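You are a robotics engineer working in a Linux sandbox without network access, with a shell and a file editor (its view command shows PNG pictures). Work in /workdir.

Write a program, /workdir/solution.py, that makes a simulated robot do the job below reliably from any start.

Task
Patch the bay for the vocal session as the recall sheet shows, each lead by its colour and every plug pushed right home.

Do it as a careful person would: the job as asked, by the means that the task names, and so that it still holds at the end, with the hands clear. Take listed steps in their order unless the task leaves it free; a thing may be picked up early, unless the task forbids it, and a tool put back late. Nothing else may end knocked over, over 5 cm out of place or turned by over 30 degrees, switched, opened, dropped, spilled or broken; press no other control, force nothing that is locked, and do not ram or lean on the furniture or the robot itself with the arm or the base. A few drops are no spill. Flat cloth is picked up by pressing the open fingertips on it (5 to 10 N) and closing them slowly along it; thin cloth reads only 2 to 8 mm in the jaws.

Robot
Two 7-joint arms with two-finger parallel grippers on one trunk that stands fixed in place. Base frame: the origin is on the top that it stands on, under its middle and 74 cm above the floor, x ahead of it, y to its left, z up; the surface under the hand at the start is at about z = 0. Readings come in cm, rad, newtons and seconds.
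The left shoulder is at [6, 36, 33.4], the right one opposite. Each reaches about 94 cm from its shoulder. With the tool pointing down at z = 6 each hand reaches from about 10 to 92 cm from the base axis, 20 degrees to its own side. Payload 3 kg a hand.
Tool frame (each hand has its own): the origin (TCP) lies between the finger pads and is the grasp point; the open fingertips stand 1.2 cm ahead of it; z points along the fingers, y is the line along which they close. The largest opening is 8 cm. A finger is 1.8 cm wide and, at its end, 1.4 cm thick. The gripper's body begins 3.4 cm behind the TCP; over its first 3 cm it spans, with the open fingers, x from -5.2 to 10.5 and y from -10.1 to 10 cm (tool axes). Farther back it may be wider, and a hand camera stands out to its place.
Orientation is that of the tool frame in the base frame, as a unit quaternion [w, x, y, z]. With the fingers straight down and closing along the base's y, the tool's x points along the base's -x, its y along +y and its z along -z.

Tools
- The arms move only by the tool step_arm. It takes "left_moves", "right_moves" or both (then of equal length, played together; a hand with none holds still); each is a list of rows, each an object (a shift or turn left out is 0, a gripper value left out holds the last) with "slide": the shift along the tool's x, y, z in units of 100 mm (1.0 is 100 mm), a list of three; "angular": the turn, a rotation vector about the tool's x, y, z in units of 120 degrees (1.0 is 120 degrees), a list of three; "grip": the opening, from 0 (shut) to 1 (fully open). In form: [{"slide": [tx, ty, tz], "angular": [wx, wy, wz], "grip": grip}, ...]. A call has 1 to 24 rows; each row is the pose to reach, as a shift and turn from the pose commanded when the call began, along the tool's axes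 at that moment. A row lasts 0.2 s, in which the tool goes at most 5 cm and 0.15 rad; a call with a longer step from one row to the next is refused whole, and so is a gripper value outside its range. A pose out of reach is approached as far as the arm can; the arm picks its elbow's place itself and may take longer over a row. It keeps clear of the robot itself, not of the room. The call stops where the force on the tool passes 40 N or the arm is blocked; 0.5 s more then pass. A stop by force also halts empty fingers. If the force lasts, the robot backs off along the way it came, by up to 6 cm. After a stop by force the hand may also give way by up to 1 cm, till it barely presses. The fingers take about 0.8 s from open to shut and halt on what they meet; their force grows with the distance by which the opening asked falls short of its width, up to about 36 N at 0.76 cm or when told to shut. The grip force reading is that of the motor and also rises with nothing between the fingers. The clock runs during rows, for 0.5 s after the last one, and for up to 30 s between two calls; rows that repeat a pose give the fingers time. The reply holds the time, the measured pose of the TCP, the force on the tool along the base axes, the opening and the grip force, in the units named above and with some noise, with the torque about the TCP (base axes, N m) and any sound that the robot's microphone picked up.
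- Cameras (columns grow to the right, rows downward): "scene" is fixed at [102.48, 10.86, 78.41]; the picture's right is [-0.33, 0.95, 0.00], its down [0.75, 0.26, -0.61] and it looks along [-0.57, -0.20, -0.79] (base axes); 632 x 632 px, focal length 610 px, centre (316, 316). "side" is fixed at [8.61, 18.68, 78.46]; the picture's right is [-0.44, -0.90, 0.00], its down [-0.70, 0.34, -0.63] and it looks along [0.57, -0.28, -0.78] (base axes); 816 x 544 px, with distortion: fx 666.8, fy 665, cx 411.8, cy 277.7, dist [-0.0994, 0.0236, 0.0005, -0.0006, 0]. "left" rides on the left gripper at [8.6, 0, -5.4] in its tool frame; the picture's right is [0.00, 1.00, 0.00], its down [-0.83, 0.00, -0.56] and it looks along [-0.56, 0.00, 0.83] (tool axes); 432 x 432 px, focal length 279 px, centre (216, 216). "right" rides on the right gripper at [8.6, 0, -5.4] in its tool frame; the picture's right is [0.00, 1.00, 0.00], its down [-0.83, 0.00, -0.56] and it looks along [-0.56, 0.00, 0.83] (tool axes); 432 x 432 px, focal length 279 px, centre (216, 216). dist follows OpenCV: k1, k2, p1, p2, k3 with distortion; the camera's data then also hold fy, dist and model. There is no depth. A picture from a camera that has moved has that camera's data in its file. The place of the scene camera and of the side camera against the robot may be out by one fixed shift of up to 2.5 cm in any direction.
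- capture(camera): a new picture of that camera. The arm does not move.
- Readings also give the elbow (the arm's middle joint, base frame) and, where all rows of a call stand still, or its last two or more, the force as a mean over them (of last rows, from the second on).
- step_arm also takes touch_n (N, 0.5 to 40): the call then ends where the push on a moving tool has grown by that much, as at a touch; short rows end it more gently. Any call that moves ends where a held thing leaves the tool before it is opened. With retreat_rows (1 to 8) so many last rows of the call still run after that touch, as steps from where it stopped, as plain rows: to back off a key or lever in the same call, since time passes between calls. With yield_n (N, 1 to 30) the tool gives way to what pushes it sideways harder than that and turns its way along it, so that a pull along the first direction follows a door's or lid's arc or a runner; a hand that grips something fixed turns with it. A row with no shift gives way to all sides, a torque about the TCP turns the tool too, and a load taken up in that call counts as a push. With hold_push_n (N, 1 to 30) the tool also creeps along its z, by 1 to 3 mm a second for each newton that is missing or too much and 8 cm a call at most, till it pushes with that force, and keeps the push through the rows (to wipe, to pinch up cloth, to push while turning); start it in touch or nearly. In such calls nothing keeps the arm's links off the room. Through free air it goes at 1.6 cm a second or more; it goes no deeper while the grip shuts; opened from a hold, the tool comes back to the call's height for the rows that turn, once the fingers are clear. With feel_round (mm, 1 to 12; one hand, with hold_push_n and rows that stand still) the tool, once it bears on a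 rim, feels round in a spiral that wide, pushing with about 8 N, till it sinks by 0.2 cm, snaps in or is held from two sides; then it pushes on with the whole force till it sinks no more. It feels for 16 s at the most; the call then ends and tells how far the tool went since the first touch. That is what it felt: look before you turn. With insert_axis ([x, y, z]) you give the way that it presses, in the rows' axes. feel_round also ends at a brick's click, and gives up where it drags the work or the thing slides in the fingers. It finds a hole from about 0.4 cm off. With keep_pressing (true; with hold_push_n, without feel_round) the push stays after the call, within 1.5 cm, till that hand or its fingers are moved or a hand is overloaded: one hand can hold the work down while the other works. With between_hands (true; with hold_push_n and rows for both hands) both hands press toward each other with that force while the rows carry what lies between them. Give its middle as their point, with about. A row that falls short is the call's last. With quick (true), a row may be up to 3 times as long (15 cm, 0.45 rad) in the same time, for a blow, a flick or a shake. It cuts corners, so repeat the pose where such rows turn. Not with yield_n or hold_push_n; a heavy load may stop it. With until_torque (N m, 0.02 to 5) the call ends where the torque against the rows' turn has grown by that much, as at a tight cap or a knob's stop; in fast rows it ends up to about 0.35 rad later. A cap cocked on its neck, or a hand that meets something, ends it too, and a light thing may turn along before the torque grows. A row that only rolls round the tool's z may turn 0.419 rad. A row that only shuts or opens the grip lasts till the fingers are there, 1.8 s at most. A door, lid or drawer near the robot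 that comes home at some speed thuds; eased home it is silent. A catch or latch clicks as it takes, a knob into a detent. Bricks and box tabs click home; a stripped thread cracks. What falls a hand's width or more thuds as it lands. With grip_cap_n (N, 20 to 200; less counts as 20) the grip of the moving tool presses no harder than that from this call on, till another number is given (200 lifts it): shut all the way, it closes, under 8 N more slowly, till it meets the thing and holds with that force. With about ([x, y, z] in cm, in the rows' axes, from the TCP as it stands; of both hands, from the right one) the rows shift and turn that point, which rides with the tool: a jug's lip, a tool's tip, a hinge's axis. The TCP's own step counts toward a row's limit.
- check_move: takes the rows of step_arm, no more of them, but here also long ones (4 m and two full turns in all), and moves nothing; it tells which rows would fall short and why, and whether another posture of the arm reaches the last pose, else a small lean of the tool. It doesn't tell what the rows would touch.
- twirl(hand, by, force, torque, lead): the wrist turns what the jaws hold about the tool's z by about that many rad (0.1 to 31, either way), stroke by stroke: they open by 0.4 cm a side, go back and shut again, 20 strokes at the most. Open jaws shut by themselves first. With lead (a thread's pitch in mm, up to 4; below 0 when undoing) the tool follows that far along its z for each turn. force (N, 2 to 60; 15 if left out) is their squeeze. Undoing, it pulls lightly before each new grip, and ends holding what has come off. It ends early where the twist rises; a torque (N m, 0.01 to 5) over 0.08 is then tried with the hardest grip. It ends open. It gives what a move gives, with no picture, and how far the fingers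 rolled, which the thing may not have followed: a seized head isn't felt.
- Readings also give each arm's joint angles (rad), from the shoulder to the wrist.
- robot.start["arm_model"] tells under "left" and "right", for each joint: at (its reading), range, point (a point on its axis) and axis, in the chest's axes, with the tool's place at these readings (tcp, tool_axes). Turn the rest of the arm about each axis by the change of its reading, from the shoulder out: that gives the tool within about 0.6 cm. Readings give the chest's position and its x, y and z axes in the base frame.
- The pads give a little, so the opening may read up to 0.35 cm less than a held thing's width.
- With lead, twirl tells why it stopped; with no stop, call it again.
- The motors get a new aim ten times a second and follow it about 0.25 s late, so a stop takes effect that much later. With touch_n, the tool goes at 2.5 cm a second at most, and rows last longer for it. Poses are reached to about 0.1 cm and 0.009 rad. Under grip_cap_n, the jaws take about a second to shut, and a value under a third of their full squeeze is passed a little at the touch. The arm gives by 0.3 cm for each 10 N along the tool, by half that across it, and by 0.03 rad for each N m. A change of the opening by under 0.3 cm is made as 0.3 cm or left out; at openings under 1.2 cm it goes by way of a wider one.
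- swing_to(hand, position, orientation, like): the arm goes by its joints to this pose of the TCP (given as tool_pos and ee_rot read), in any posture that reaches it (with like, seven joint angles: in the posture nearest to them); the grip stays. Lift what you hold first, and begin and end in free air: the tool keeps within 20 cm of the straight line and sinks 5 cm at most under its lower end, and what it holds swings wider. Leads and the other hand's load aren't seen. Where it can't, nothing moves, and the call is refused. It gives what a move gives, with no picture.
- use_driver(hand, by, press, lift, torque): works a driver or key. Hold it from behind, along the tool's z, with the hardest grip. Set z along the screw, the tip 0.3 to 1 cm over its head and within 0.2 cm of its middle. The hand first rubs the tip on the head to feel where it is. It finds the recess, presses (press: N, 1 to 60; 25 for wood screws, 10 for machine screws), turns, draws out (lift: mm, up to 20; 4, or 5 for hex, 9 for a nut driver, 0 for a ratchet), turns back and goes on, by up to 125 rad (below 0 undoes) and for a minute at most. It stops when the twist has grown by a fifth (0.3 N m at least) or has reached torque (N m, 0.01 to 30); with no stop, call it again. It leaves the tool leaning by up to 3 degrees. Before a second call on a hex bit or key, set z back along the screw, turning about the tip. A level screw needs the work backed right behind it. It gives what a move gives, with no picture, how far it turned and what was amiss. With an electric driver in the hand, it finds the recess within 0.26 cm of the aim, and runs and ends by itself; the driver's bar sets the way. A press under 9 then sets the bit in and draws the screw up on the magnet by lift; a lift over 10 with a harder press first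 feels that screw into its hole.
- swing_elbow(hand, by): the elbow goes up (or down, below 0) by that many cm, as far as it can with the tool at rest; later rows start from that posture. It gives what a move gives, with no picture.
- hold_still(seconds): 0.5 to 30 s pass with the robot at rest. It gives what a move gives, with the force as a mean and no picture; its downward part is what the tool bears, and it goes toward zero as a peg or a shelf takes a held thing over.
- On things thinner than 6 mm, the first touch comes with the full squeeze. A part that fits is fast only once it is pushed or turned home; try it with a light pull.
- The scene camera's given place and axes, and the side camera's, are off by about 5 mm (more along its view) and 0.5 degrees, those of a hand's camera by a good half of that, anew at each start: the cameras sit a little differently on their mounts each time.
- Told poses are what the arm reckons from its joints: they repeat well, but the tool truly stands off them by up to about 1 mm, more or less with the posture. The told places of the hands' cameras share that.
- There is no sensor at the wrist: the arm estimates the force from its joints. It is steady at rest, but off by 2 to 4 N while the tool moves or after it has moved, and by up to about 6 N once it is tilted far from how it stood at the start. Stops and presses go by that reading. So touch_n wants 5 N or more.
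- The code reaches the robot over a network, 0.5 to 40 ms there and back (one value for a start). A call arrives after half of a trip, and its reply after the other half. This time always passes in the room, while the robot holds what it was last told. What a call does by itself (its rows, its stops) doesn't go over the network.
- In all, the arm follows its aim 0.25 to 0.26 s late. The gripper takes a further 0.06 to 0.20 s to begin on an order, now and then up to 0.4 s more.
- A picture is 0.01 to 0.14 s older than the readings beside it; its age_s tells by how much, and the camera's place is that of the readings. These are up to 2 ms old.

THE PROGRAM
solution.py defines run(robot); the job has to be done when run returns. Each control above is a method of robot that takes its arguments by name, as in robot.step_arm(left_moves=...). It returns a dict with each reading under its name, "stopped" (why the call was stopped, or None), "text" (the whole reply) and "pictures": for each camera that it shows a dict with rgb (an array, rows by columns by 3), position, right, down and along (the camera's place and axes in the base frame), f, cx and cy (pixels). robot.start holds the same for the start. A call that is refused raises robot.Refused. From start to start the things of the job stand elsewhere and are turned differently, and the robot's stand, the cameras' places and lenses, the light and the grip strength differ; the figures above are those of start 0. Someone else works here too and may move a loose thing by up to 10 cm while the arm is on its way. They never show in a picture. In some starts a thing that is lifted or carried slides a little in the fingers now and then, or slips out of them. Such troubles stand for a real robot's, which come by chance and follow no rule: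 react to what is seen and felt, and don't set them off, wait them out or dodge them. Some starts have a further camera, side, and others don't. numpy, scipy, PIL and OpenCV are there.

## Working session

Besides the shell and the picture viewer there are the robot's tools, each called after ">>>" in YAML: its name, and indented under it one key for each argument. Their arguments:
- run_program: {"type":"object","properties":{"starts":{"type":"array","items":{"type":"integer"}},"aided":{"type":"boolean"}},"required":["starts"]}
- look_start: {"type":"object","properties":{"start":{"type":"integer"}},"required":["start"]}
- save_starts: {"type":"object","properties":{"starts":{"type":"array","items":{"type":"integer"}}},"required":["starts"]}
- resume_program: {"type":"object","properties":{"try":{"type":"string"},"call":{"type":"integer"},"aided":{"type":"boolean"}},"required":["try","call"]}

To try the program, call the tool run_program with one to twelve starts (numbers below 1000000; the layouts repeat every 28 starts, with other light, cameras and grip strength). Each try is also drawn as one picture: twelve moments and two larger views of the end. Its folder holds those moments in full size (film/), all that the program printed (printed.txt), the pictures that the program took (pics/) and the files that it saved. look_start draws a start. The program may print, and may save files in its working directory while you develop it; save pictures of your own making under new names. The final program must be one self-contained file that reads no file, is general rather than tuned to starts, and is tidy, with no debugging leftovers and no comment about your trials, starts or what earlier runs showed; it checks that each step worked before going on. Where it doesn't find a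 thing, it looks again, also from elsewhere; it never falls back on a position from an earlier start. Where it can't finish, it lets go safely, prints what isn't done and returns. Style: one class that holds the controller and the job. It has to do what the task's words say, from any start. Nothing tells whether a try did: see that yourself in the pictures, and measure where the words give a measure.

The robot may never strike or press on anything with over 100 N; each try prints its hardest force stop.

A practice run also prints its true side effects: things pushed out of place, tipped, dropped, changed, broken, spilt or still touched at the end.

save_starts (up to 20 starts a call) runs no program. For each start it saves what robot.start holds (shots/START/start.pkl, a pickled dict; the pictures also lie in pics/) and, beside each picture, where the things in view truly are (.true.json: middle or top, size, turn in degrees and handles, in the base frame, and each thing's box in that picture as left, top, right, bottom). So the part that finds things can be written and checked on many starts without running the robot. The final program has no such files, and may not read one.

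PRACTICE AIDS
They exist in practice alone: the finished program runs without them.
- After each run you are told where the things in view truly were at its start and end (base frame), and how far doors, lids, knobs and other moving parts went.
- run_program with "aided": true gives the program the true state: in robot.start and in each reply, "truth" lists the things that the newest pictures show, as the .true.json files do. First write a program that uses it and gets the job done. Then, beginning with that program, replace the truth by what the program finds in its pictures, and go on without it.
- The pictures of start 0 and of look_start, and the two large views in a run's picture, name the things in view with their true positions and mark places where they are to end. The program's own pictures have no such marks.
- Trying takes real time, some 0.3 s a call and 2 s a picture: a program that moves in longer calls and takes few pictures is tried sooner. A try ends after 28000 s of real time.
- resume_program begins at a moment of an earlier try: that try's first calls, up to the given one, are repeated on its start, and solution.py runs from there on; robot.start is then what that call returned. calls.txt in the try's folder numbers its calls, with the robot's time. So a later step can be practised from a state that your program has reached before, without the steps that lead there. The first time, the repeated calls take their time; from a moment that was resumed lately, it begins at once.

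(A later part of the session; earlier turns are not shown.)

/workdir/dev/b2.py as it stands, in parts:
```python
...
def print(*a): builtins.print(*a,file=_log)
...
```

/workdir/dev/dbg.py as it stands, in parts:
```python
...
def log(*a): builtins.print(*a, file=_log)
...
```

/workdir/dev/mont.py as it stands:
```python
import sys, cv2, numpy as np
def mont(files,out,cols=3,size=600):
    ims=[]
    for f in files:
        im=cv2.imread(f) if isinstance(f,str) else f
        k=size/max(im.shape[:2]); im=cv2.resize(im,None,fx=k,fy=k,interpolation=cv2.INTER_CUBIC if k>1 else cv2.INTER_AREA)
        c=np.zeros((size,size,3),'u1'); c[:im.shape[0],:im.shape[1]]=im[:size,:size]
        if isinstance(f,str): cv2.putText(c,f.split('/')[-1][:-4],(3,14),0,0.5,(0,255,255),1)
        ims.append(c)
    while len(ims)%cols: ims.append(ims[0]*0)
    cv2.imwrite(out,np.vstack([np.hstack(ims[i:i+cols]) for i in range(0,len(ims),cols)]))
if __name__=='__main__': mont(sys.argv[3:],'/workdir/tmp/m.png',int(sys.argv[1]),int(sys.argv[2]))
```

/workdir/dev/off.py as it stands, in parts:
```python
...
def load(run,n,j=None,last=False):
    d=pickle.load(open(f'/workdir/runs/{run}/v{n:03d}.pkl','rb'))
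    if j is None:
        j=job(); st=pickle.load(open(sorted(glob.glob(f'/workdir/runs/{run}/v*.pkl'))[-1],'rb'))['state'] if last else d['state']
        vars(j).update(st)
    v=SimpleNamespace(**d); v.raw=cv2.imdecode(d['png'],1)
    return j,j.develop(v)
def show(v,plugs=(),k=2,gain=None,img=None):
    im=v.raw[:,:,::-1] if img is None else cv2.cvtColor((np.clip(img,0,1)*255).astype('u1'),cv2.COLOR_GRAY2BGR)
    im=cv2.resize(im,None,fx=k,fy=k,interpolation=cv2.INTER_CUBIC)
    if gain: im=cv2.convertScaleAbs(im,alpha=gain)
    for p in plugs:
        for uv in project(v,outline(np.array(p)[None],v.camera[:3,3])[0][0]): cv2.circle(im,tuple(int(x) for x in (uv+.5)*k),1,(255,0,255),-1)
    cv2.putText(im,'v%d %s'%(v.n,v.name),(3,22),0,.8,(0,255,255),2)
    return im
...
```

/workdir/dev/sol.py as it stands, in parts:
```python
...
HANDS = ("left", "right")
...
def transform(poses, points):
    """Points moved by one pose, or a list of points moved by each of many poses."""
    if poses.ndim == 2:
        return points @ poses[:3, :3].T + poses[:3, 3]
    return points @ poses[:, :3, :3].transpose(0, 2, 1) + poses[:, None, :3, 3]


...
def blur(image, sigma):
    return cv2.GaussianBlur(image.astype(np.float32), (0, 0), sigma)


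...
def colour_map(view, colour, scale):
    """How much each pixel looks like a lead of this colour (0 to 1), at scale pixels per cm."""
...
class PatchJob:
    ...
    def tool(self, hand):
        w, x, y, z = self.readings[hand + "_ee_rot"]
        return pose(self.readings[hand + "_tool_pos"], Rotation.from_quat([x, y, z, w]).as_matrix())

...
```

```bash
cd /workdir/dev; cat e5.py; echo ------; cat e9.py; ls ../runs/009_start0 ../runs/010_start0 ../runs/008_start0 | head -80
```

```text
def sock(i,j): return np.array([62.9-3.1*i,-23.15+4.2*j,5.0])
HUE=dict(red=0,orange=23,yellow=48,green=135,purple=270)
def proj(p,P):
    d=np.asarray(P,float)-np.array(p['position']); x=d@p['right']; y=d@p['down']; z=d@p['along']
    return np.stack([p['f']*x/z+p['cx']-.5,p['f']*y/z+p['cy']-.5],-1)
def run(robot):
    b=C(robot); t=time.time()
    V={66.03:0,64.62:1,49.65:2,54.36:3}[robot.start['left_tool_pos'][0]]
    b.move('right',[30,-40,40],D)
    OBS=b.campose([30,-27,30],[55,-16,10],[-1,0,0])
    b.sw('right',*OBS); qo=b.q('right')
    def push(h,z):
        for k in range(4):
            p=b.cmd[h][0].copy(); p[2]=z-0.7
            b.move(h,p,step=0.3,hold=2); b.rep(h)
            if b.pose(h)[0][2]<z+0.15: break
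            z-=0.15
    def first(col,k,i):
        b.shots('scene')
        pl=sorted(b.plugs(col),key=lambda t:t['centre'][0])[k]
        Y=rot(UP,pl['yaw']-180); d=Y@[0,-1,0]
        R=Y@frame([0,-1,-1],UP); P=np.array(pl['centre'])-1.3*d; P[2]=1.6
        b.sw('left',P+[0,6,10],R,[0.43, 0.81, 0.27, 1.83, 1.48, 0.44, 0.78])
        b.move('left',P+[0,0,2],grip=2.6)
        b.move('left',P,touch_n=8); b.rep('left')
        b.move('left',grip=0)
        b.move('left',[np.clip(P[0],40,65),-4,11.5])
        R=frame([0,-1,-1],-UP)
        b.move('left',R=b.cmd['left'][1]@rot(UP,170),astep=.4)
        S=sock(i,1); T=S+[0,0.9,4.9]
        b.move('left',T+[0,12,1.],R)
        b.move('left',T+[0,0,1.],step=2)
        push('left',6.7)
        b.move('left',grip=2.0)
        b.move('left',b.cmd['left'][0]+[0,12,6]); b.shots('right',col=col)
    def second(col,i):
        h='left' if V==0 else 'right'; o='right' if V==0 else 'left'
        pl=min(b.plugs(col),key=lambda t:t['centre'][2]); c=np.array(pl['centre'])
        az=np.radians(np.arange(0,360,10)); tl=np.radians(pl['tilt'])
        U=np.stack([np.sin(tl)*np.cos(az),np.sin(tl)*np.sin(az),0*az+np.cos(tl)],1); sc=0
        for dx in(-8,8):
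            b.move('left',*b.campose(c+[dx*.8-4,15,8],c+[0,0,3],-UP)); b.shots('left'); p=b.last['pictures']['left']
            hsv=cv2.cvtColor(p['rgb'].astype('f4'),cv2.COLOR_RGB2HSV)
            m=cv2.GaussianBlur(((abs((hsv[...,0]-HUE[col]+180)%360-180)<(12 if HUE[col]<60 else 30))&(hsv[...,1]>.4)).astype('f4'),(0,0),3)
            s2=0
            for off in np.arange(-8,9,2):
                s2=np.maximum(s2,cv2.remap(m,(proj(p,c+U[:,None]*np.arange(0,6,.3)[None,:,None])+[off,0]).astype('f4'),None,1).sum(1))
            sc=sc+s2
        u=U[np.argmax(sc)]; print('axis',u)
        if V:
            b.move('left',*b.campose([45,14,22],[55,-20,12],-UP))
        lean=[25,10,30,10][V]
        z=rot([1,0,0],-lean)@-UP
        y=unit(np.array([1,0,0])-u*u[0]); z=unit(z-y*(y@z))
        R=frame(z,np.cross(y,z)*(1 if V!=2 else -1))
        G=c+2.0*u
        if V:
            q0=b.arm[h].at.copy(); q0[6]=1.5 if V!=2 else -1
            b.sw(h,[G[0],-6,32],R,q0)
        b.move(h,G+[0,9,4],R,grip=3.)
        b.move(h,G+[0,3,0.5],R)
        b.move(h,G,step=1,touch_n=10); b.rep(h); b.shots(h,o,col=col)
        b.move(h,grip=0); b.rep(h)
        R=frame(rot([1,0,0],-lean)@-UP,[0,1 if V!=2 else -1,0])
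        P=G+[0,3,7]; tl=[]
        for a in(-25,25):
            b.move(h,P,rot([1,0,0],a*.5)@R); b.shots(h,col=col); pl=max(b.plugs(col),key=lambda t:t['centre'][2]); tl.append(pl['tilt'])
        a=min(np.arange(-45,45,.5),key=lambda a:(abs(a+12.5)-tl[0])**2+(abs(a-12.5)-tl[1])**2); print('pitch',a,tl)
        R=rot([1,0,0],a)@R
        S=sock(i,0)
        b.move(h,[(P[0]+S[0])/2,-15,24],R)
        for yaw in[[],[90,90],[-90,-90],[90]][V]:
            R=rot(UP,yaw)@R; b.move(h,R=R)
        b.move(h,S+[0,0,19]); b.shots(h,o,col=col); b.rep(h)
        b.move(h,S+[0,0,6.7],touch_n=12); b.rep(h); b.shots(h,o,'scene',col=col)
        pl=max(b.plugs(col),key=lambda t:t['centre'][2]); off=np.array(pl['centre'])-b.cmd[h][0]
        b.move(h,S+[0,0,3.8]-off)
        push(h,5.4-off[2]); b.shots(h,o,'side',col=col)
        b.move(h,grip=2.0)
        b.move(h,S+[0,0,24],step=1.5); b.rep(h)
        if V: b.sw(h,*OBS,qo)
        else: b.move(h,[55,5,28])
        b.shots('right','side',col=col)
    for col,k,i,j in(('green',1,3,0),('red',0,0,1),('orange',1,2,2),('purple',0,1,3)):
        print('=====',col,b.n)
        first(col,k,i); second(col,j)
    print(time.time()-t)
------
def sock(i,j): return np.array([62.9-3.1*i,-23.15+4.2*j,5.0])
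def run(robot):
    b=C(robot); t=time.time(); h='left'; col='green'
    V={66.03:0,64.62:1,49.65:2,54.36:3}[robot.start['left_tool_pos'][0]]
    b.move('right',[30,-40,40],D)
    OBS=b.campose([30,-20,22],[55,-16,8],[-1,0,0])
    b.sw('right',*OBS)
    b.shots('scene')
    pl=sorted(b.plugs(col),key=lambda t:t['centre'][0])[1]
    Y=rot(UP,pl['yaw']-180); d=Y@[0,-1,0]
    R=Y@frame([0,-1,-1],UP); P=np.array(pl['centre'])-1.3*d; P[2]=1.45
    b.sw(h,P+[0,6,10],R,[0.43, 0.81, 0.27, 1.83, 1.48, 0.44, 0.78])
    b.move(h,P+[0,0,2],grip=2.6,hold=3); b.rep(h)
    for z in(1.45,):
        b.move(h,[P[0],P[1],z],hold=3); b.rep(h,z)
    b.move(h,grip=0); b.rep(h)
    b.move(h,[np.clip(P[0],40,65),-4,11.5])
    R=frame([0,-1,-1],-UP)
    b.move(h,R=b.cmd[h][1]@rot(UP,170),astep=.4)
    S=sock(3,1); T=S+[0,0.8,4.8]
    b.move(h,T+[0,12,1.],R)
    b.move(h,T+[0,0,1.],step=2)
    def held(): return np.array(max(b.plugs(col),key=lambda t:t['centre'][2])['centre'])
    def rep(tag):
        L=b.last; print(tag,'cmd',b.cmd[h][0],'pos',L[h+'_tool_pos'],'F',np.array(L[h+'_contact_force'])-F0,'plug',held(),max(b.plugs(col),key=lambda t:t['centre'][2]).get('tilt'),(L['stopped'] or '')[:150],L.get('sound',''))
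    def tilt(): return max(b.plugs(col),key=lambda t:t['centre'][2]).get('tilt')
    tests=[[(3,0),(6,0),(9,0),(0,3)],[(-3,0),(3,0),(-6,0),(6,0)],[(-3,0),(-6,0),(-9,0),(0,-3)],[(0,2),(0,-2),(0,5),(12,0)]][V]
    for n,(a,a2) in enumerate(tests):
        b.cmd[h]=b.pose(h)
        b.move(h,S+[0,0.8,6.5],rot([1,0,0],10)@R,hold=3); b.cap('scene'); b.cap('left'); p0=tilt()-10
        R2=rot([0,1,0],a2)@rot([1,0,0],a-p0)@R; u=rot([0,1,0],a2)@rot([1,0,0],a)@UP
        b.move(h,R=R2,hold=3); F0=np.array(b.last[h+'_contact_force'])
        off=held()-3.4*u-b.pose(h)[0]; print('=== tilt',a,a2,'pitch was',p0,'tip',off)
        b.move(h,S+[0,0,.3]-off,hold=2); rep('above')
        b.move(h,hold=3,hold_push_n=30,feel_round=6,insert_axis=(R2.T@-UP).tolist()); rep('feel'); print(b.last['time_s'],{k:v for k,v in b.last.items() if 'went' in k or 'mean' in k or 'sound' in k})
        if held()[2]>5.45:
            b.move(h,hold=3,hold_push_n=30,feel_round=3,insert_axis=(R2.T@-UP).tolist()); rep('again'); print(b.last['time_s'])
        b.move(h,hold=10,hold_push_n=28,insert_axis=(R2.T@-UP).tolist()); rep('plain push'); print({k:v for k,v in b.last.items() if 'went' in k or 'mean' in k or 'sound' in k})
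        b.move(h,b.cmd[h][0]+[0,0,4],step=.5)
    print(time.time()-t)
../runs/008_start0:
c000_scene.pkl
c001_right.pkl
c002_left.pkl
c003_left.pkl
c004_left.pkl
c005_right.pkl
c006_left.pkl
c007_left.pkl
c008_left.pkl
c009_right.pkl
c010_left.pkl
c011_right.pkl
c012_scene.pkl
c013_left.pkl
c014_right.pkl
c015_side.pkl
c016_right.pkl
c017_side.pkl
c018_scene.pkl
c019_right.pkl
c020_left.pkl
c021_left.pkl
c022_left.pkl
c023_right.pkl
c024_left.pkl
c025_left.pkl
c026_left.pkl
c027_right.pkl
c028_left.pkl
c029_right.pkl
c030_scene.pkl
c031_left.pkl
c032_right.pkl
c033_side.pkl
c034_right.pkl
c035_side.pkl
c036_scene.pkl
c037_right.pkl
c038_left.pkl
c039_left.pkl
c040_left.pkl
c041_right.pkl
c042_left.pkl
c043_left.pkl
c044_left.pkl
c045_right.pkl
c046_left.pkl
c047_right.pkl
c048_scene.pkl
c049_left.pkl
c050_right.pkl
c051_side.pkl
c052_right.pkl
c053_side.pkl
c054_scene.pkl
c055_right.pkl
c056_left.pkl
c057_left.pkl
c058_left.pkl
c059_right.pkl
c060_left.pkl
c061_left.pkl
c062_left.pkl
c063_right.pkl
c064_left.pkl
c065_right.pkl
c066_scene.pkl
c067_left.pkl
c068_right.pkl
c069_side.pkl
c070_right.pkl
c071_side.pkl
calls.txt
film
film.png
pics
printed.txt
solution.py
```

```bash
cd /workdir/dev; python3 off.py 014_start2 4 400 9-16; cat ../runs/014_start2/log.txt | tail -30 | cut -c1-200
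```

```text
   #18 t23 swing l [51.91, -16.51, 37.06] F [0.5, 1.8, -0.3] w 7.99 q [0.4, 0.3, 0.4, 1.7, 0.1, 0.9, -0.8]  
   view v5 left
< sheet_pose (v5) -> [[-0.09, 0.87, 0.49], [58.43, -34.56, 0.18]] 0.3s 
< lines_on (v5, [[-0.09, 0.87, 0.49], [58.43, -34.56, 0.18]]) -> {red:((0, 1), (1, 0)), orange:((0, 4), (1, 6)), yellow:((0, 2), (1, 2)), green:((0, 0), (1, 3)), purple:((0, 3), (1, 1)), white:((0, 7)
   #21 t27 swing l [31.99, 44.01, 45.03] F [0.1, 1.5, -0.2] w 7.99 q [-0.2, -0.9, -0.0, 2.5, -0.0, 1.5, -0.2]  
   #22 t30 swing r [50.02, -13.14, 20.18] F [-1.2, -0.9, -0.3] w 7.99 q [0.4, 0.2, 0.4, 2.2, -0.9, 1.3, -0.9]  
   view v6 right
   #25 t32 swing r [44.24, -11.66, 15.82] F [-0.8, -0.7, -1.8] w 7.99 q [0.6, 0.4, 0.3, 2.3, -1.1, 1.5, -0.1]  
   view v7 right
   #28 t36 swing r [48.88, -14.91, 16.52] F [-0.4, -0.2, -0.9] w 7.99 q [0.4, 0.2, 0.2, 2.3, -0.4, 0.9, 1.2]  
   view v8 right
   #31 t39 swing r [54.1, -14.58, 15.48] F [-1.3, -0.5, -1.1] w 7.99 q [1.1, 0.5, -0.6, 2.0, 0.1, 1.2, 1.5]  
   view v9 right
calib right [16, 16, 16, 15] [0.18 0.32 0.04] [-0.27 -0.01  0.18] bay [ 52.03 -20.92   5.21] -0.11 grey [99.04 98.89 90.23]
   #34 t43 swing r [36.91, -5.17, 24.73] F [0.8, -0.2, 0.1] w 7.99 q [0.4, 0.1, 0.3, 2.2, 0.2, 1.4, 0.7]  
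   view v10 right
   #37 t45 swing r [53.45, -7.14, 24.98] F [-0.1, -2.6, 0.3] w 7.99 q [0.4, 0.3, 0.1, 1.9, 0.3, 1.3, 0.9]  
   view v11 right
   #40 t48 swing r [68.98, -8.69, 25.05] F [0.3, -1.7, -0.4] w 7.99 q [0.4, 0.6, -0.1, 1.5, 0.5, 1.2, 1.1]  
   view v12 right
   #43 t52 swing r [31.94, -44.02, 44.97] F [-0.2, -1.1, -0.4] w 7.99 q [-0.2, -0.9, -0.0, 2.5, -0.0, 1.5, -0.3]  
   #44 t55 swing l [36.45, -7.7, 15.0] F [0.9, 0.8, -1.0] w 7.99 q [0.7, 0.3, 0.3, 2.2, -0.0, 0.7, 0.6]  
   view v13 left
   #47 t58 swing l [47.02, -0.99, 11.2] F [-2.0, 3.1, 0.3] w 7.99 q [0.3, 0.6, 0.2, 1.9, 0.9, 1.3, 0.3]  
   view v14 left
   #50 t61 swing l [60.04, -3.74, 13.93] F [-0.5, 1.6, -1.6] w 7.99 q [0.5, 0.5, 0.1, 1.9, 0.8, 0.6, 0.5]  
   view v15 left
   #53 t64 swing l [67.51, 1.05, 11.17] F [-1.2, 3.6, -0.1] w 7.99 q [0.2, 0.8, 0.1, 1.6, 1.2, 1.1, 1.1]  
   view v16 left
END {} 42s
```

View /workdir/tmp/m.png

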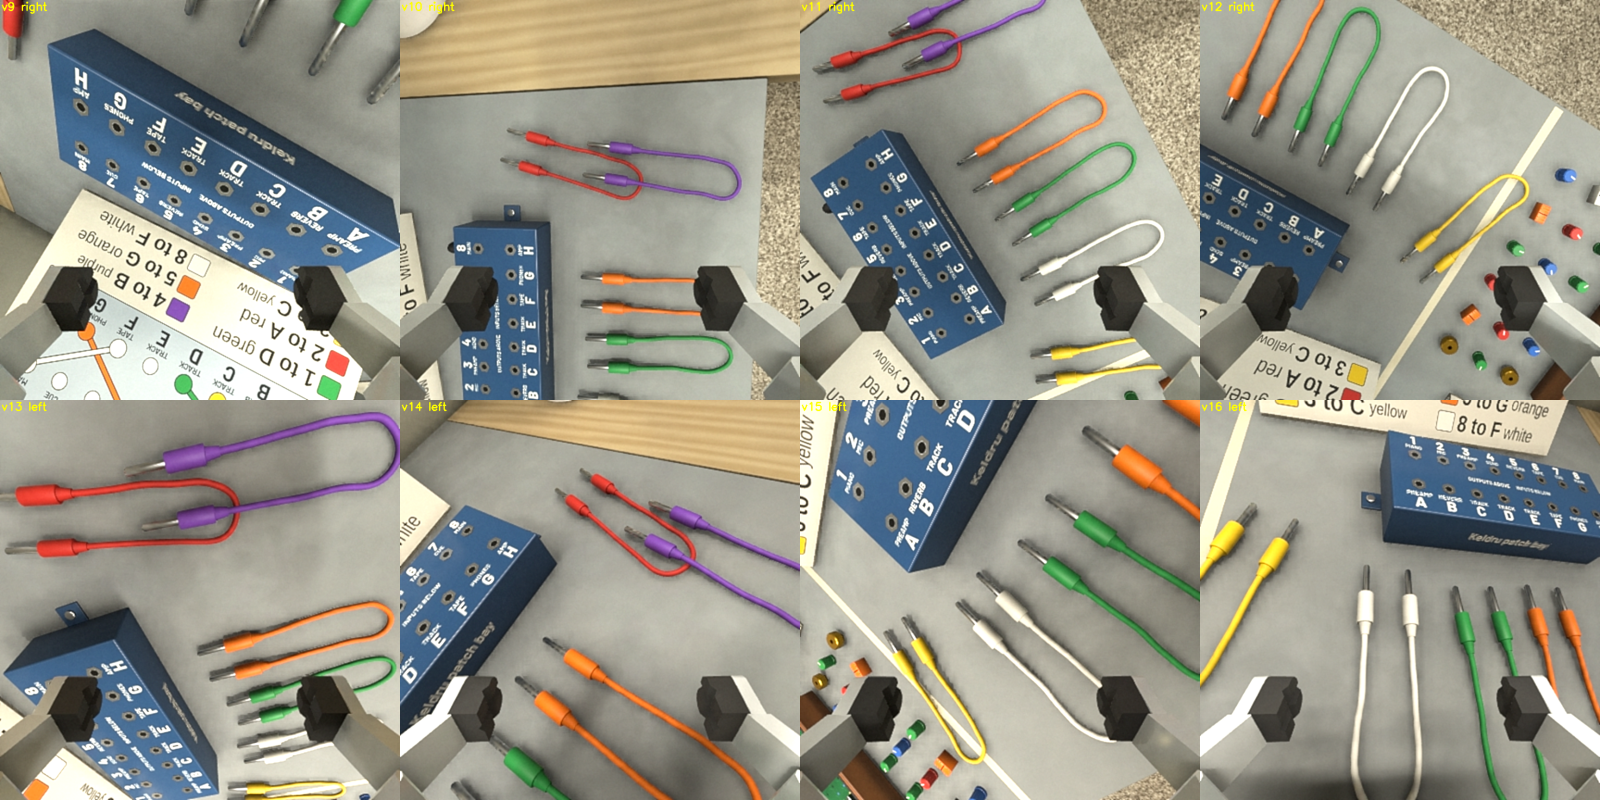

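```bash
cd /workdir/dev; cat v.py mont.py; python3 - <<'E'
import pickle,glob,cv2
from mont import mont
ims=[]
for n in (1,2,3,4,8,9,14,19,20,32,50,68):
    f=glob.glob(f'/workdir/runs/008_start0/c{n:03d}_*.pkl')[0]; c=f.split('_')[-1][:-4]
    o=pickle.load(open(f,'rb')); im=o['pictures'][c]['rgb'][:,:,::-1].copy(); cv2.putText(im,str(n),(3,22),0,.8,(0,255,255),2); ims.append(im)
mont(ims,'/workdir/tmp/m.png',4,400)
E
```

```text
import sys
from u import *
d=sys.argv[1]; cols=int(sys.argv[2]); size=int(sys.argv[3]); ims=[]
for a in sys.argv[4:]:
    lo,hi=(a.split('-')+[a])[:2]
    for k in range(int(lo),int(hi)+1):
        for f in glob.glob(f'/workdir/runs/{d}/c{k:03d}*.pkl'):
            im=cv2.convertScaleAbs(load(f)[1]['rgb'][:,:,::-1],alpha=1.4); cv2.putText(im,f.split('/')[-1][:-4],(3,16),0,0.6,(0,255,255),1); ims.append(im)
mont(ims,'/workdir/tmp/m.png',cols,size)
import sys, cv2, numpy as np
def mont(files,out,cols=3,size=600):
    ims=[]
    for f in files:
        im=cv2.imread(f) if isinstance(f,str) else f
        k=size/max(im.shape[:2]); im=cv2.resize(im,None,fx=k,fy=k,interpolation=cv2.INTER_CUBIC if k>1 else cv2.INTER_AREA)
        c=np.zeros((size,size,3),'u1'); c[:im.shape[0],:im.shape[1]]=im[:size,:size]
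        if isinstance(f,str): cv2.putText(c,f.split('/')[-1][:-4],(3,14),0,0.5,(0,255,255),1)
        ims.append(c)
    while len(ims)%cols: ims.append(ims[0]*0)
    cv2.imwrite(out,np.vstack([np.hstack(ims[i:i+cols]) for i in range(0,len(ims),cols)]))
if __name__=='__main__': mont(sys.argv[3:],'/workdir/tmp/m.png',int(sys.argv[1]),int(sys.argv[2]))
```

View /workdir/tmp/m.png

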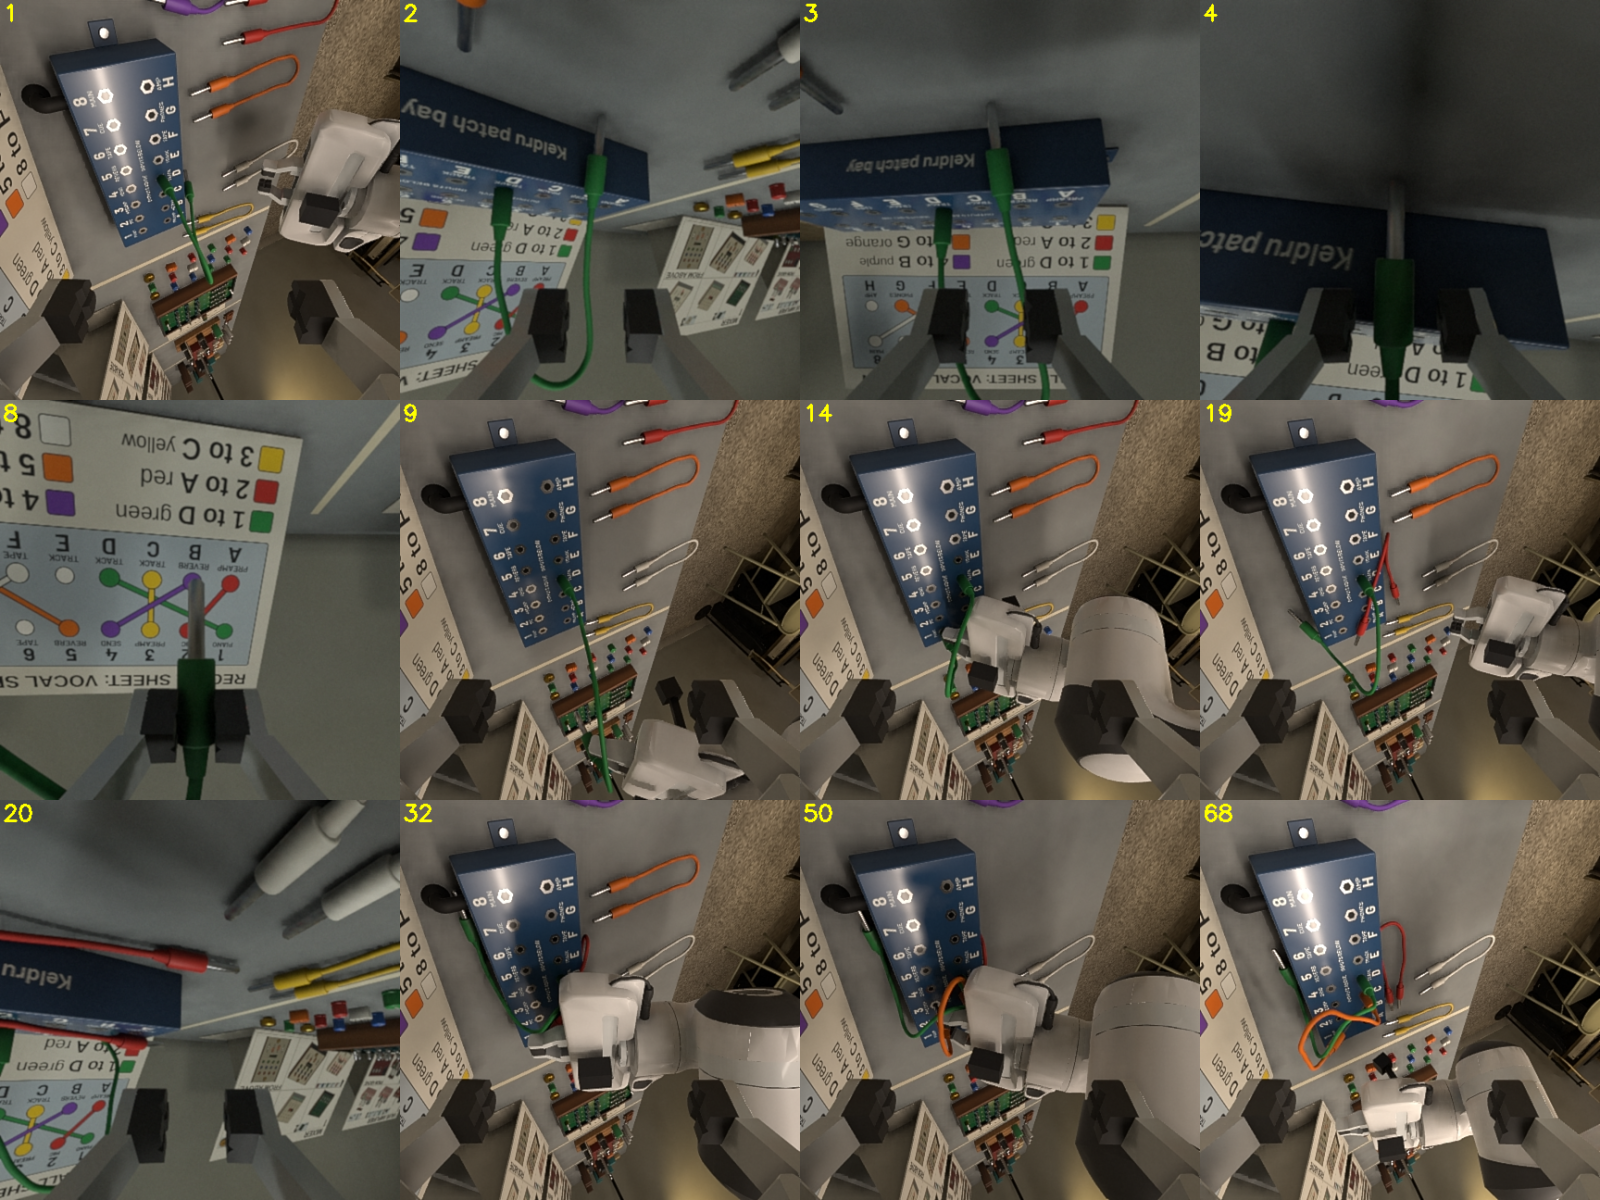

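```bash
cd /workdir/dev; grep -A22 -m1 "=== offset" ../runs/011_start0/log.txt | cut -c1-150; python3 - <<'E'
from off import *
for run in('014_start2','014_start5'):
  for n in range(1,17):
    j,v=load(run,n,last=True)
    if v.name in HANDS and n in (1,2,3,4,6,7,8,9,10,12):
        m=inv(v.tool)@v.told
        print(n,v.name,m[:3,3],'world diff',v.told[:3,3]-transform(v.tool,np.array([8.6,0,-5.4])),'toolz',v.tool[:3,2])
E
```

```text
=== offset (0, 0) inhand [-0.01 -0.76 -1.26] F0 [-0.1  0.  -0.3]
above cmd [ 53.61 -18.19  10.16] pos [53.55, -18.21, 10.14] F [ 0.7 -0.3  0.3] plug [ 53.6 -19.    8.9] 0  
2.8 cmd [ 53.61 -18.19   9.46] pos [53.59, -18.19, 9.47] F [0.5 0.3 1.3] plug [ 53.6 -19.    8.2] 0  
2.5 cmd [ 53.61 -18.19   9.16] pos [53.56, -18.21, 9.18] F [0.1 2.  1.4] plug [ 53.6 -19.    7.9] 1  
2.0 cmd [ 53.61 -18.19   8.66] pos [53.56, -18.19, 8.69] F [ 1.3 -0.3  3.1] plug [ 53.6 -19.    7.4] 1  
1.5 cmd [ 53.61 -18.19   8.16] pos [53.53, -18.16, 8.22] F [ 1.6 -0.4  2.7] plug [ 53.6 -18.9   6.9] 1  
(1.2, 10) cmd [ 53.61 -18.27   7.64] pos [53.55, -18.19, 7.99] F [-1.7  3.3  9.1] plug [ 53.6 -19.    6.7] 1  
(1, 15) cmd [ 53.61 -18.3    7.32] pos [53.56, -18.2, 7.92] F [-3.   4.3 13.5] plug [ 53.6 -19.    6.6] 1  
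(0.8, 20) cmd [ 53.61 -18.34   7.01] pos [53.57, -18.18, 7.86] F [-6.   8.4 19.3] plug [ 53.6 -19.    6.6] 1  
(0.4, 20) cmd [ 53.61 -18.34   6.61] pos [53.55, -18.21, 7.73] F [-7.6  9.9 24.4] plug [ 53.6 -19.    6.5] 1  
(0, 20) cmd [ 53.61 -18.34   6.21] pos [53.56, -18.23, 7.68] F [-10.   11.4  32.3] plug [ 53.6 -19.    6.4] 2  
fell short
(0, 26) cmd [ 53.56 -18.24   7.66] pos [53.56, -18.24, 7.66] F [-10.7  12.4  34.6] plug [ 53.6 -19.    6.4] 2  
(0, 32) cmd [ 53.54 -18.1    7.21] pos [53.54, -18.1, 7.21] F [ 2.7  1.5 -8.1] plug [ 53.6 -18.9   6. ] 0 stopped in row 2 (left hand): the force on t
(0, 0) cmd [ 53.61 -18.19   6.66] pos [53.56, -18.16, 7.32] F [-2.4  6.4  3.7] plug [ 53.6 -18.9   6.1] 1  
('pull', 0.2) cmd [ 53.61 -18.19   6.86] pos [53.57, -18.17, 7.32] F [-2.2  6.4  1.8] plug [ 53.6 -18.9   6.1] 1  
('pull', 0.4) cmd [ 53.61 -18.19   7.06] pos [53.56, -18.17, 7.32] F [-1.   5.3 -2.1] plug [ 53.6 -18.9   6.1] 1  
('pull', 0.6) cmd [ 53.61 -18.19   7.26] pos [53.56, -18.17, 7.32] F [ 0.2  4.3 -6.4] plug [ 53.6 -18.9   6.1] 1  
('pull', 0.8) cmd [ 53.61 -18.19   7.46] pos [53.56, -18.17, 7.33] F [  1.3   3.4 -10.2] plug [ 53.6 -18.9   6.1] 1  
('pull', 1.0) cmd [ 53.61 -18.19   7.66] pos [53.55, -18.17, 7.5] F [  0.9   3.7 -11.4] plug [ 53.6 -18.9   6.2] 1  
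('pull', 1.3) cmd [ 53.61 -18.19   7.96] pos [53.57, -18.27, 8.17] F [ 1.2  2.7 -6.9] plug [ 53.6 -19.    6.9] 2  
('pull', 1.6) cmd [ 53.61 -18.19   8.26] pos [53.61, -18.39, 8.96] F [-0.9  0.9  0.9] plug [ 53.6 -19.1   7.7] 4  
=== offset (0.1, 0) inhand [-0.04 -0.72 -1.25] F0 [ 1.6 -1.3  0.9]
1 left [ 8.54  0.04 -5.44] world diff [ 0.    0.09 -0.02] toolz [-0.28 -0.68 -0.67]
2 left [ 8.55  0.   -5.48] world diff [-0.    0.09 -0.01] toolz [ 0.19 -0.9  -0.4 ]
3 left [ 8.63  0.08 -5.39] world diff [ 0.01  0.08 -0.04] toolz [-0.03 -0.37 -0.93]
4 left [ 8.68  0.06 -5.39] world diff [ 0.01  0.09 -0.04] toolz [-0.28 -0.29 -0.91]
6 right [ 8.73 -0.06 -5.54] world diff [0.07 0.06 0.18] toolz [ 0.28 -0.68 -0.67]
7 right [ 8.74 -0.11 -5.51] world diff [0.04 0.06 0.2 ] toolz [ 0.49 -0.78 -0.4 ]
8 right [ 8.58  0.03 -5.6 ] world diff [0.04 0.1  0.18] toolz [-0.03 -0.37 -0.93]
9 right [ 8.64  0.   -5.57] world diff [0.03 0.08 0.15] toolz [-0.28 -0.29 -0.91]
10 right [ 8.63  0.05 -5.64] world diff [0.1  0.08 0.21] toolz [-0.49 -0.13 -0.86]
12 right [ 8.73  0.11 -5.56] world diff [0.07 0.1  0.2 ] toolz [-0.2   0.35 -0.91]
1 left [ 8.61  0.07 -5.39] world diff [-0.07  0.02 -0.01] toolz [-0.28 -0.68 -0.68]
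2 left [ 8.61  0.09 -5.4 ] world diff [-0.09 -0.01 -0.02] toolz [ 0.19 -0.9  -0.4 ]
3 left [ 8.69 -0.03 -5.41] world diff [-0.09  0.01  0.01] toolz [-0.03 -0.37 -0.93]
4 left [ 8.66 -0.02 -5.37] world diff [-0.05  0.04 -0.03] toolz [-0.28 -0.29 -0.91]
6 right [ 8.65  0.03 -5.55] world diff [-0.05  0.06  0.14] toolz [ 0.27 -0.69 -0.67]
7 right [ 8.73  0.   -5.53] world diff [-0.07  0.04  0.17] toolz [ 0.49 -0.78 -0.4 ]
8 right [ 8.67 -0.   -5.57] world diff [-0.06  0.08  0.15] toolz [-0.03 -0.37 -0.93]
9 right [ 8.67 -0.1  -5.56] world diff [-0.07  0.07  0.17] toolz [-0.28 -0.29 -0.91]
10 right [ 8.74  0.02 -5.5 ] world diff [-0.08  0.04  0.15] toolz [-0.49 -0.13 -0.86]
12 right [ 8.75  0.   -5.5 ] world diff [-0.05  0.08  0.16] toolz [-0.21  0.36 -0.91]
```

```bash
cd /workdir/dev; cat t4.py; cat u.py | head -30; grep -h -E "===|feel|again|plain" ../runs/012_start0/log.txt | cut -c1-170 | head -20
```

```text
from u import *
from scipy.optimize import least_squares
out=[]
for i in range(28):
    s=pickle.load(open(f'../shots/{i}/start.pkl','rb'))
    X,Y=np.meshgrid(np.arange(15,95,.25),np.arange(-50,22,.25)); acc=0
    pl={}
    for c in('scene','side'):
        p=dict(s['pictures'][c]); th=[t for t in json.load(open(f'../shots/{i}/pics/000_{c}.true.json'))['things'] if 'plug' in t['name']]
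        for t in th: pl[tuple(t['centre'])]=t
        th=[t for t in th if 'box' in t]
        P=np.array([t['centre'] for t in th]); uv=np.array([[(t['box'][0]+t['box'][2])/2,(t['box'][1]+t['box'][3])/2] for t in th])
        r=least_squares(lambda x:np.r_[(proj(p,P-x)-uv).ravel(),x*.5],[0,0,0.],loss='soft_l1'); p['position']=p['position']+r.x
        im=cv2.remap(p['rgb'],proj(p,np.stack([X,Y,X*0+4.8],-1)).astype('f4'),None,1).astype('f4')
        acc=acc+((im[...,2]>1.4*im[...,0]+3)&(im[...,2]>im[...,1]))
    f=cv2.blur(acc.astype('f4'),(108,45)); k=np.unravel_index(f.argmax(),f.shape)
    print(i,X[k],Y[k],round(float(f[k]),2),[(t['name'][0],*t['centre'],int(t['yaw']%360-180),t['tilt']) for t in pl.values() if t['name'][0]=='y' or abs(t['tilt']-90)>3 or t['centre'][2]>.8 or t['centre'][0]<29])
import pickle, numpy as np, cv2, json, glob
from base import *
from mont import mont
def load(f):
    o=pickle.load(open(f,'rb')); return o, list(o['pictures'].values())[0]
def proj(p,P):
    d=np.asarray(P,float)-np.array(p['position']); x=d@p['right']; y=d@p['down']; z=d@p['along']
    x=x/z;y=y/z
    if 'dist' in p:
        k1,k2,p1,p2,k3=p['dist']; r2=x*x+y*y; k=1+k1*r2+k2*r2**2+k3*r2**3
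        x,y=x*k+2*p1*x*y+p2*(r2+2*x*x),y*k+p1*(r2+2*y*y)+2*p2*x*y
    return np.stack([p['f']*x+p['cx']-.5,p.get('fy',p['f'])*y+p['cy']-.5],-1)
def rect(p,O,U,V,ur,vr,k,grid=1,gain=1.5):
    a,b=np.meshgrid(np.arange(ur[0],ur[1],1/k),np.arange(vr[0],vr[1],1/k))
    P=np.asarray(O,float)+a[...,None]*U+b[...,None]*V
    im=cv2.remap(p['rgb'],proj(p,P).astype('f4'),None,cv2.INTER_CUBIC)[:,:,::-1]
    im=np.clip(im*float(gain),0,255).astype('u1').copy()
    if grid:
        g=im.copy()
        for u in np.arange(np.ceil(ur[0]),ur[1],grid):
            x=int(round((u-ur[0])*k)); g[:,x]=(0,255,255); cv2.putText(im,'%d'%u,(x+1,10),0,0.35,(0,255,255));cv2.putText(g,'%d'%u,(x+1,10),0,0.35,(0,255,255))
        for v in np.arange(np.ceil(vr[0]),vr[1],grid):
            y=int(round((v-vr[0])*k)); g[y]=(0,255,255); cv2.putText(im,'%d'%v,(1,y+10),0,0.35,(0,255,255));cv2.putText(g,'%d'%v,(1,y+10),0,0.35,(0,255,255))
        im=cv2.addWeighted(im,.7,g,.3,0)
    return im
=== tilt 3 0 pitch was 0 tip [-0.04 -0.57 -4.81]
feel cmd [ 53.54 -18.1    6.7 ] pos [53.54, -18.1, 6.7] F [ 0.4 -0.5  1.3] plug [ 53.6 -18.9   5.4] 0 stopped in row 4 (left hand): it sank and bears again, or is held fr
plain push cmd [ 53.56 -18.13   6.69] pos [53.56, -18.13, 6.69] F [-6.2  5.8 25.1] plug [ 53.6 -18.9   5.4] 0  
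=== tilt 6 0 pitch was 0 tip [ 0.   -0.24 -4.79]
feel cmd [ 53.61 -18.61   8.96] pos [53.61, -18.61, 8.96] F [0.6 1.7 1.9] plug [ 53.6 -19.2   7.6] 7 stopped in row 4 (left hand): it sank and bears again, or is held fro
again cmd [ 53.5  -18.08   6.65] pos [53.5, -18.08, 6.65] F [0.1 0.1 1.9] plug [ 53.5 -18.9   5.4] 0 stopped in row 4 (left hand): it sank and bears again, or is held fro
plain push cmd [ 53.52 -18.1    6.63] pos [53.52, -18.1, 6.63] F [-7.1  7.1 27.3] plug [ 53.6 -18.9   5.4] 0  
=== tilt 9 0 pitch was -2 tip [-0.06 -0.15 -4.69]
feel cmd [ 53.42 -18.42   8.75] pos [53.42, -18.42, 8.75] F [0.1 1.3 1.3] plug [ 53.5 -19.1   7.5] 5 stopped in row 4 (left hand): it sank and bears again, or is held fro
again cmd [ 53.44 -18.31   8.69] pos [53.44, -18.31, 8.69] F [0.  1.4 1.3] plug [ 53.5 -19.1   7.4] 3 stopped in row 4 (left hand): the arm was blocked; the commanded pos
plain push cmd [ 53.52 -18.39   8.54] pos [53.52, -18.39, 8.54] F [-8.2  8.8 27. ] plug [ 53.5 -19.1   7.3] 4  
=== tilt 0 3 pitch was -5 tip [-0.26 -0.82 -4.57]
feel cmd [ 53.57 -18.07   6.51] pos [53.57, -18.07, 6.51] F [ 1.5 -1.2  0.7] plug [ 53.6 -18.9   5.4] 1 stopped in row 4 (left hand): it sank and bears again, or is held 
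plain push cmd [ 53.58 -18.07   6.5 ] pos [53.58, -18.07, 6.5] F [-7.3  7.5 26.7] plug [ 53.6 -18.9   5.4] 1  
```

```bash
cd /workdir/dev; cat > w1.py <<'E'
from off import *
ims=[]
for s in (1,2,3,4,5,7,10,11,13,18,21,25):
    j,v=load(f'014_start{s}',16 if s!=3 else 17,last=True)
    im=show(v); cv2.putText(im,str(s),(700,30),0,1,(0,255,255),2); ims.append(im)
    ims.append(show(v,img=colour_map(v,'white',12)))
mont(ims,'/workdir/tmp/m.png',6,300)
E
python3 w1.py
```

```text
(no output)
```

View /workdir/tmp/m.png

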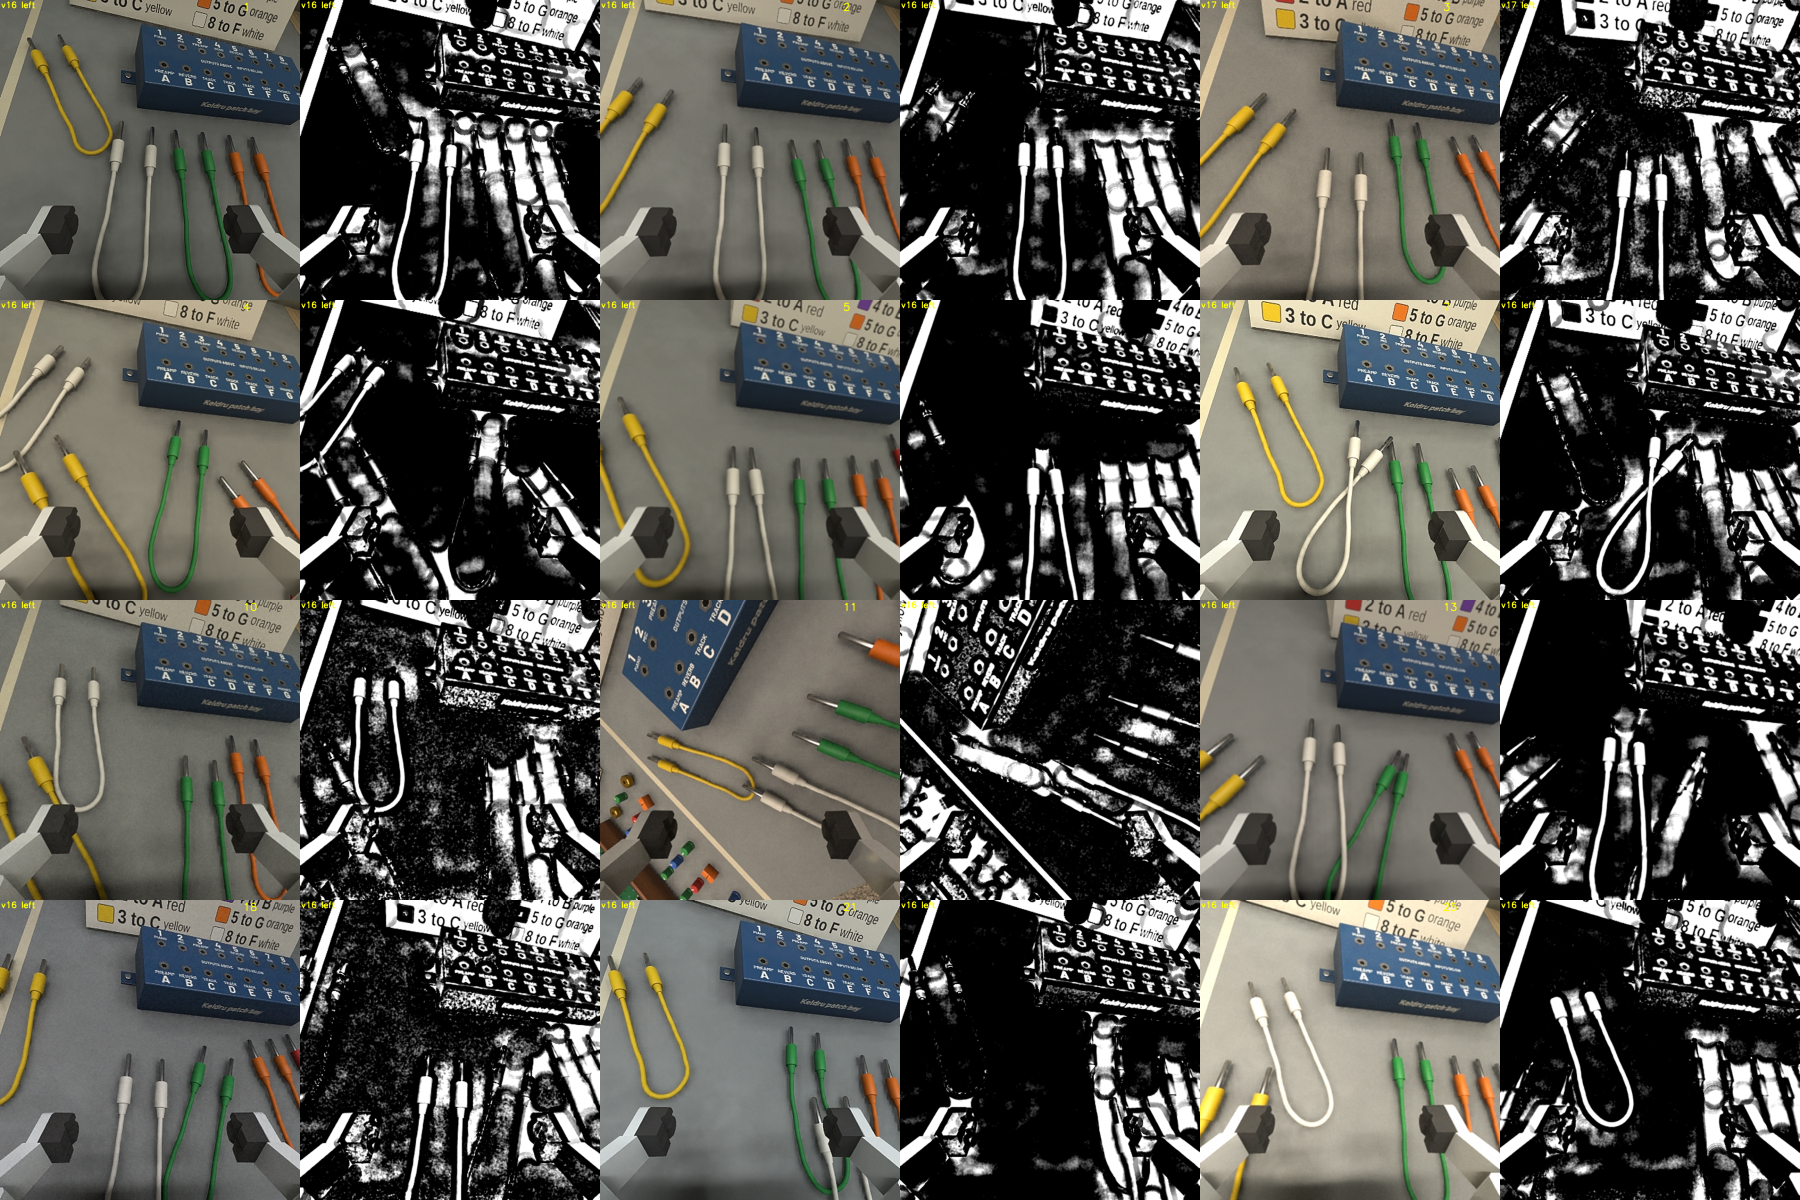

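```bash
cd /workdir/dev; cat > w1.py <<'E'
from off import *
ims=[]
def parts(view,scale):
    ground=cv2.medianBlur(view.raw,2*int(3*scale)+1)+10.
    r=np.log((blur(view.raw,0.7)+10)/ground)
    return r.mean(axis=2), blur(r[...,0]-r[...,2],1)
for s,n in ((1,16),(3,17),(11,16),(11,17),(21,16),(25,16),(18,15),(10,12)):
    j,v=load(f'014_start{s}',n,last=True)
    im=show(v); cv2.putText(im,str(s),(700,30),0,1,(0,255,255),2); ims.append(im)
    a,b=parts(v,12)
    ims.append(show(v,img=.5+a)); ims.append(show(v,img=.5+b*4))
mont(ims,'/workdir/tmp/m.png',6,300)
E
python3 w1.py
```

```text
(no output)
```

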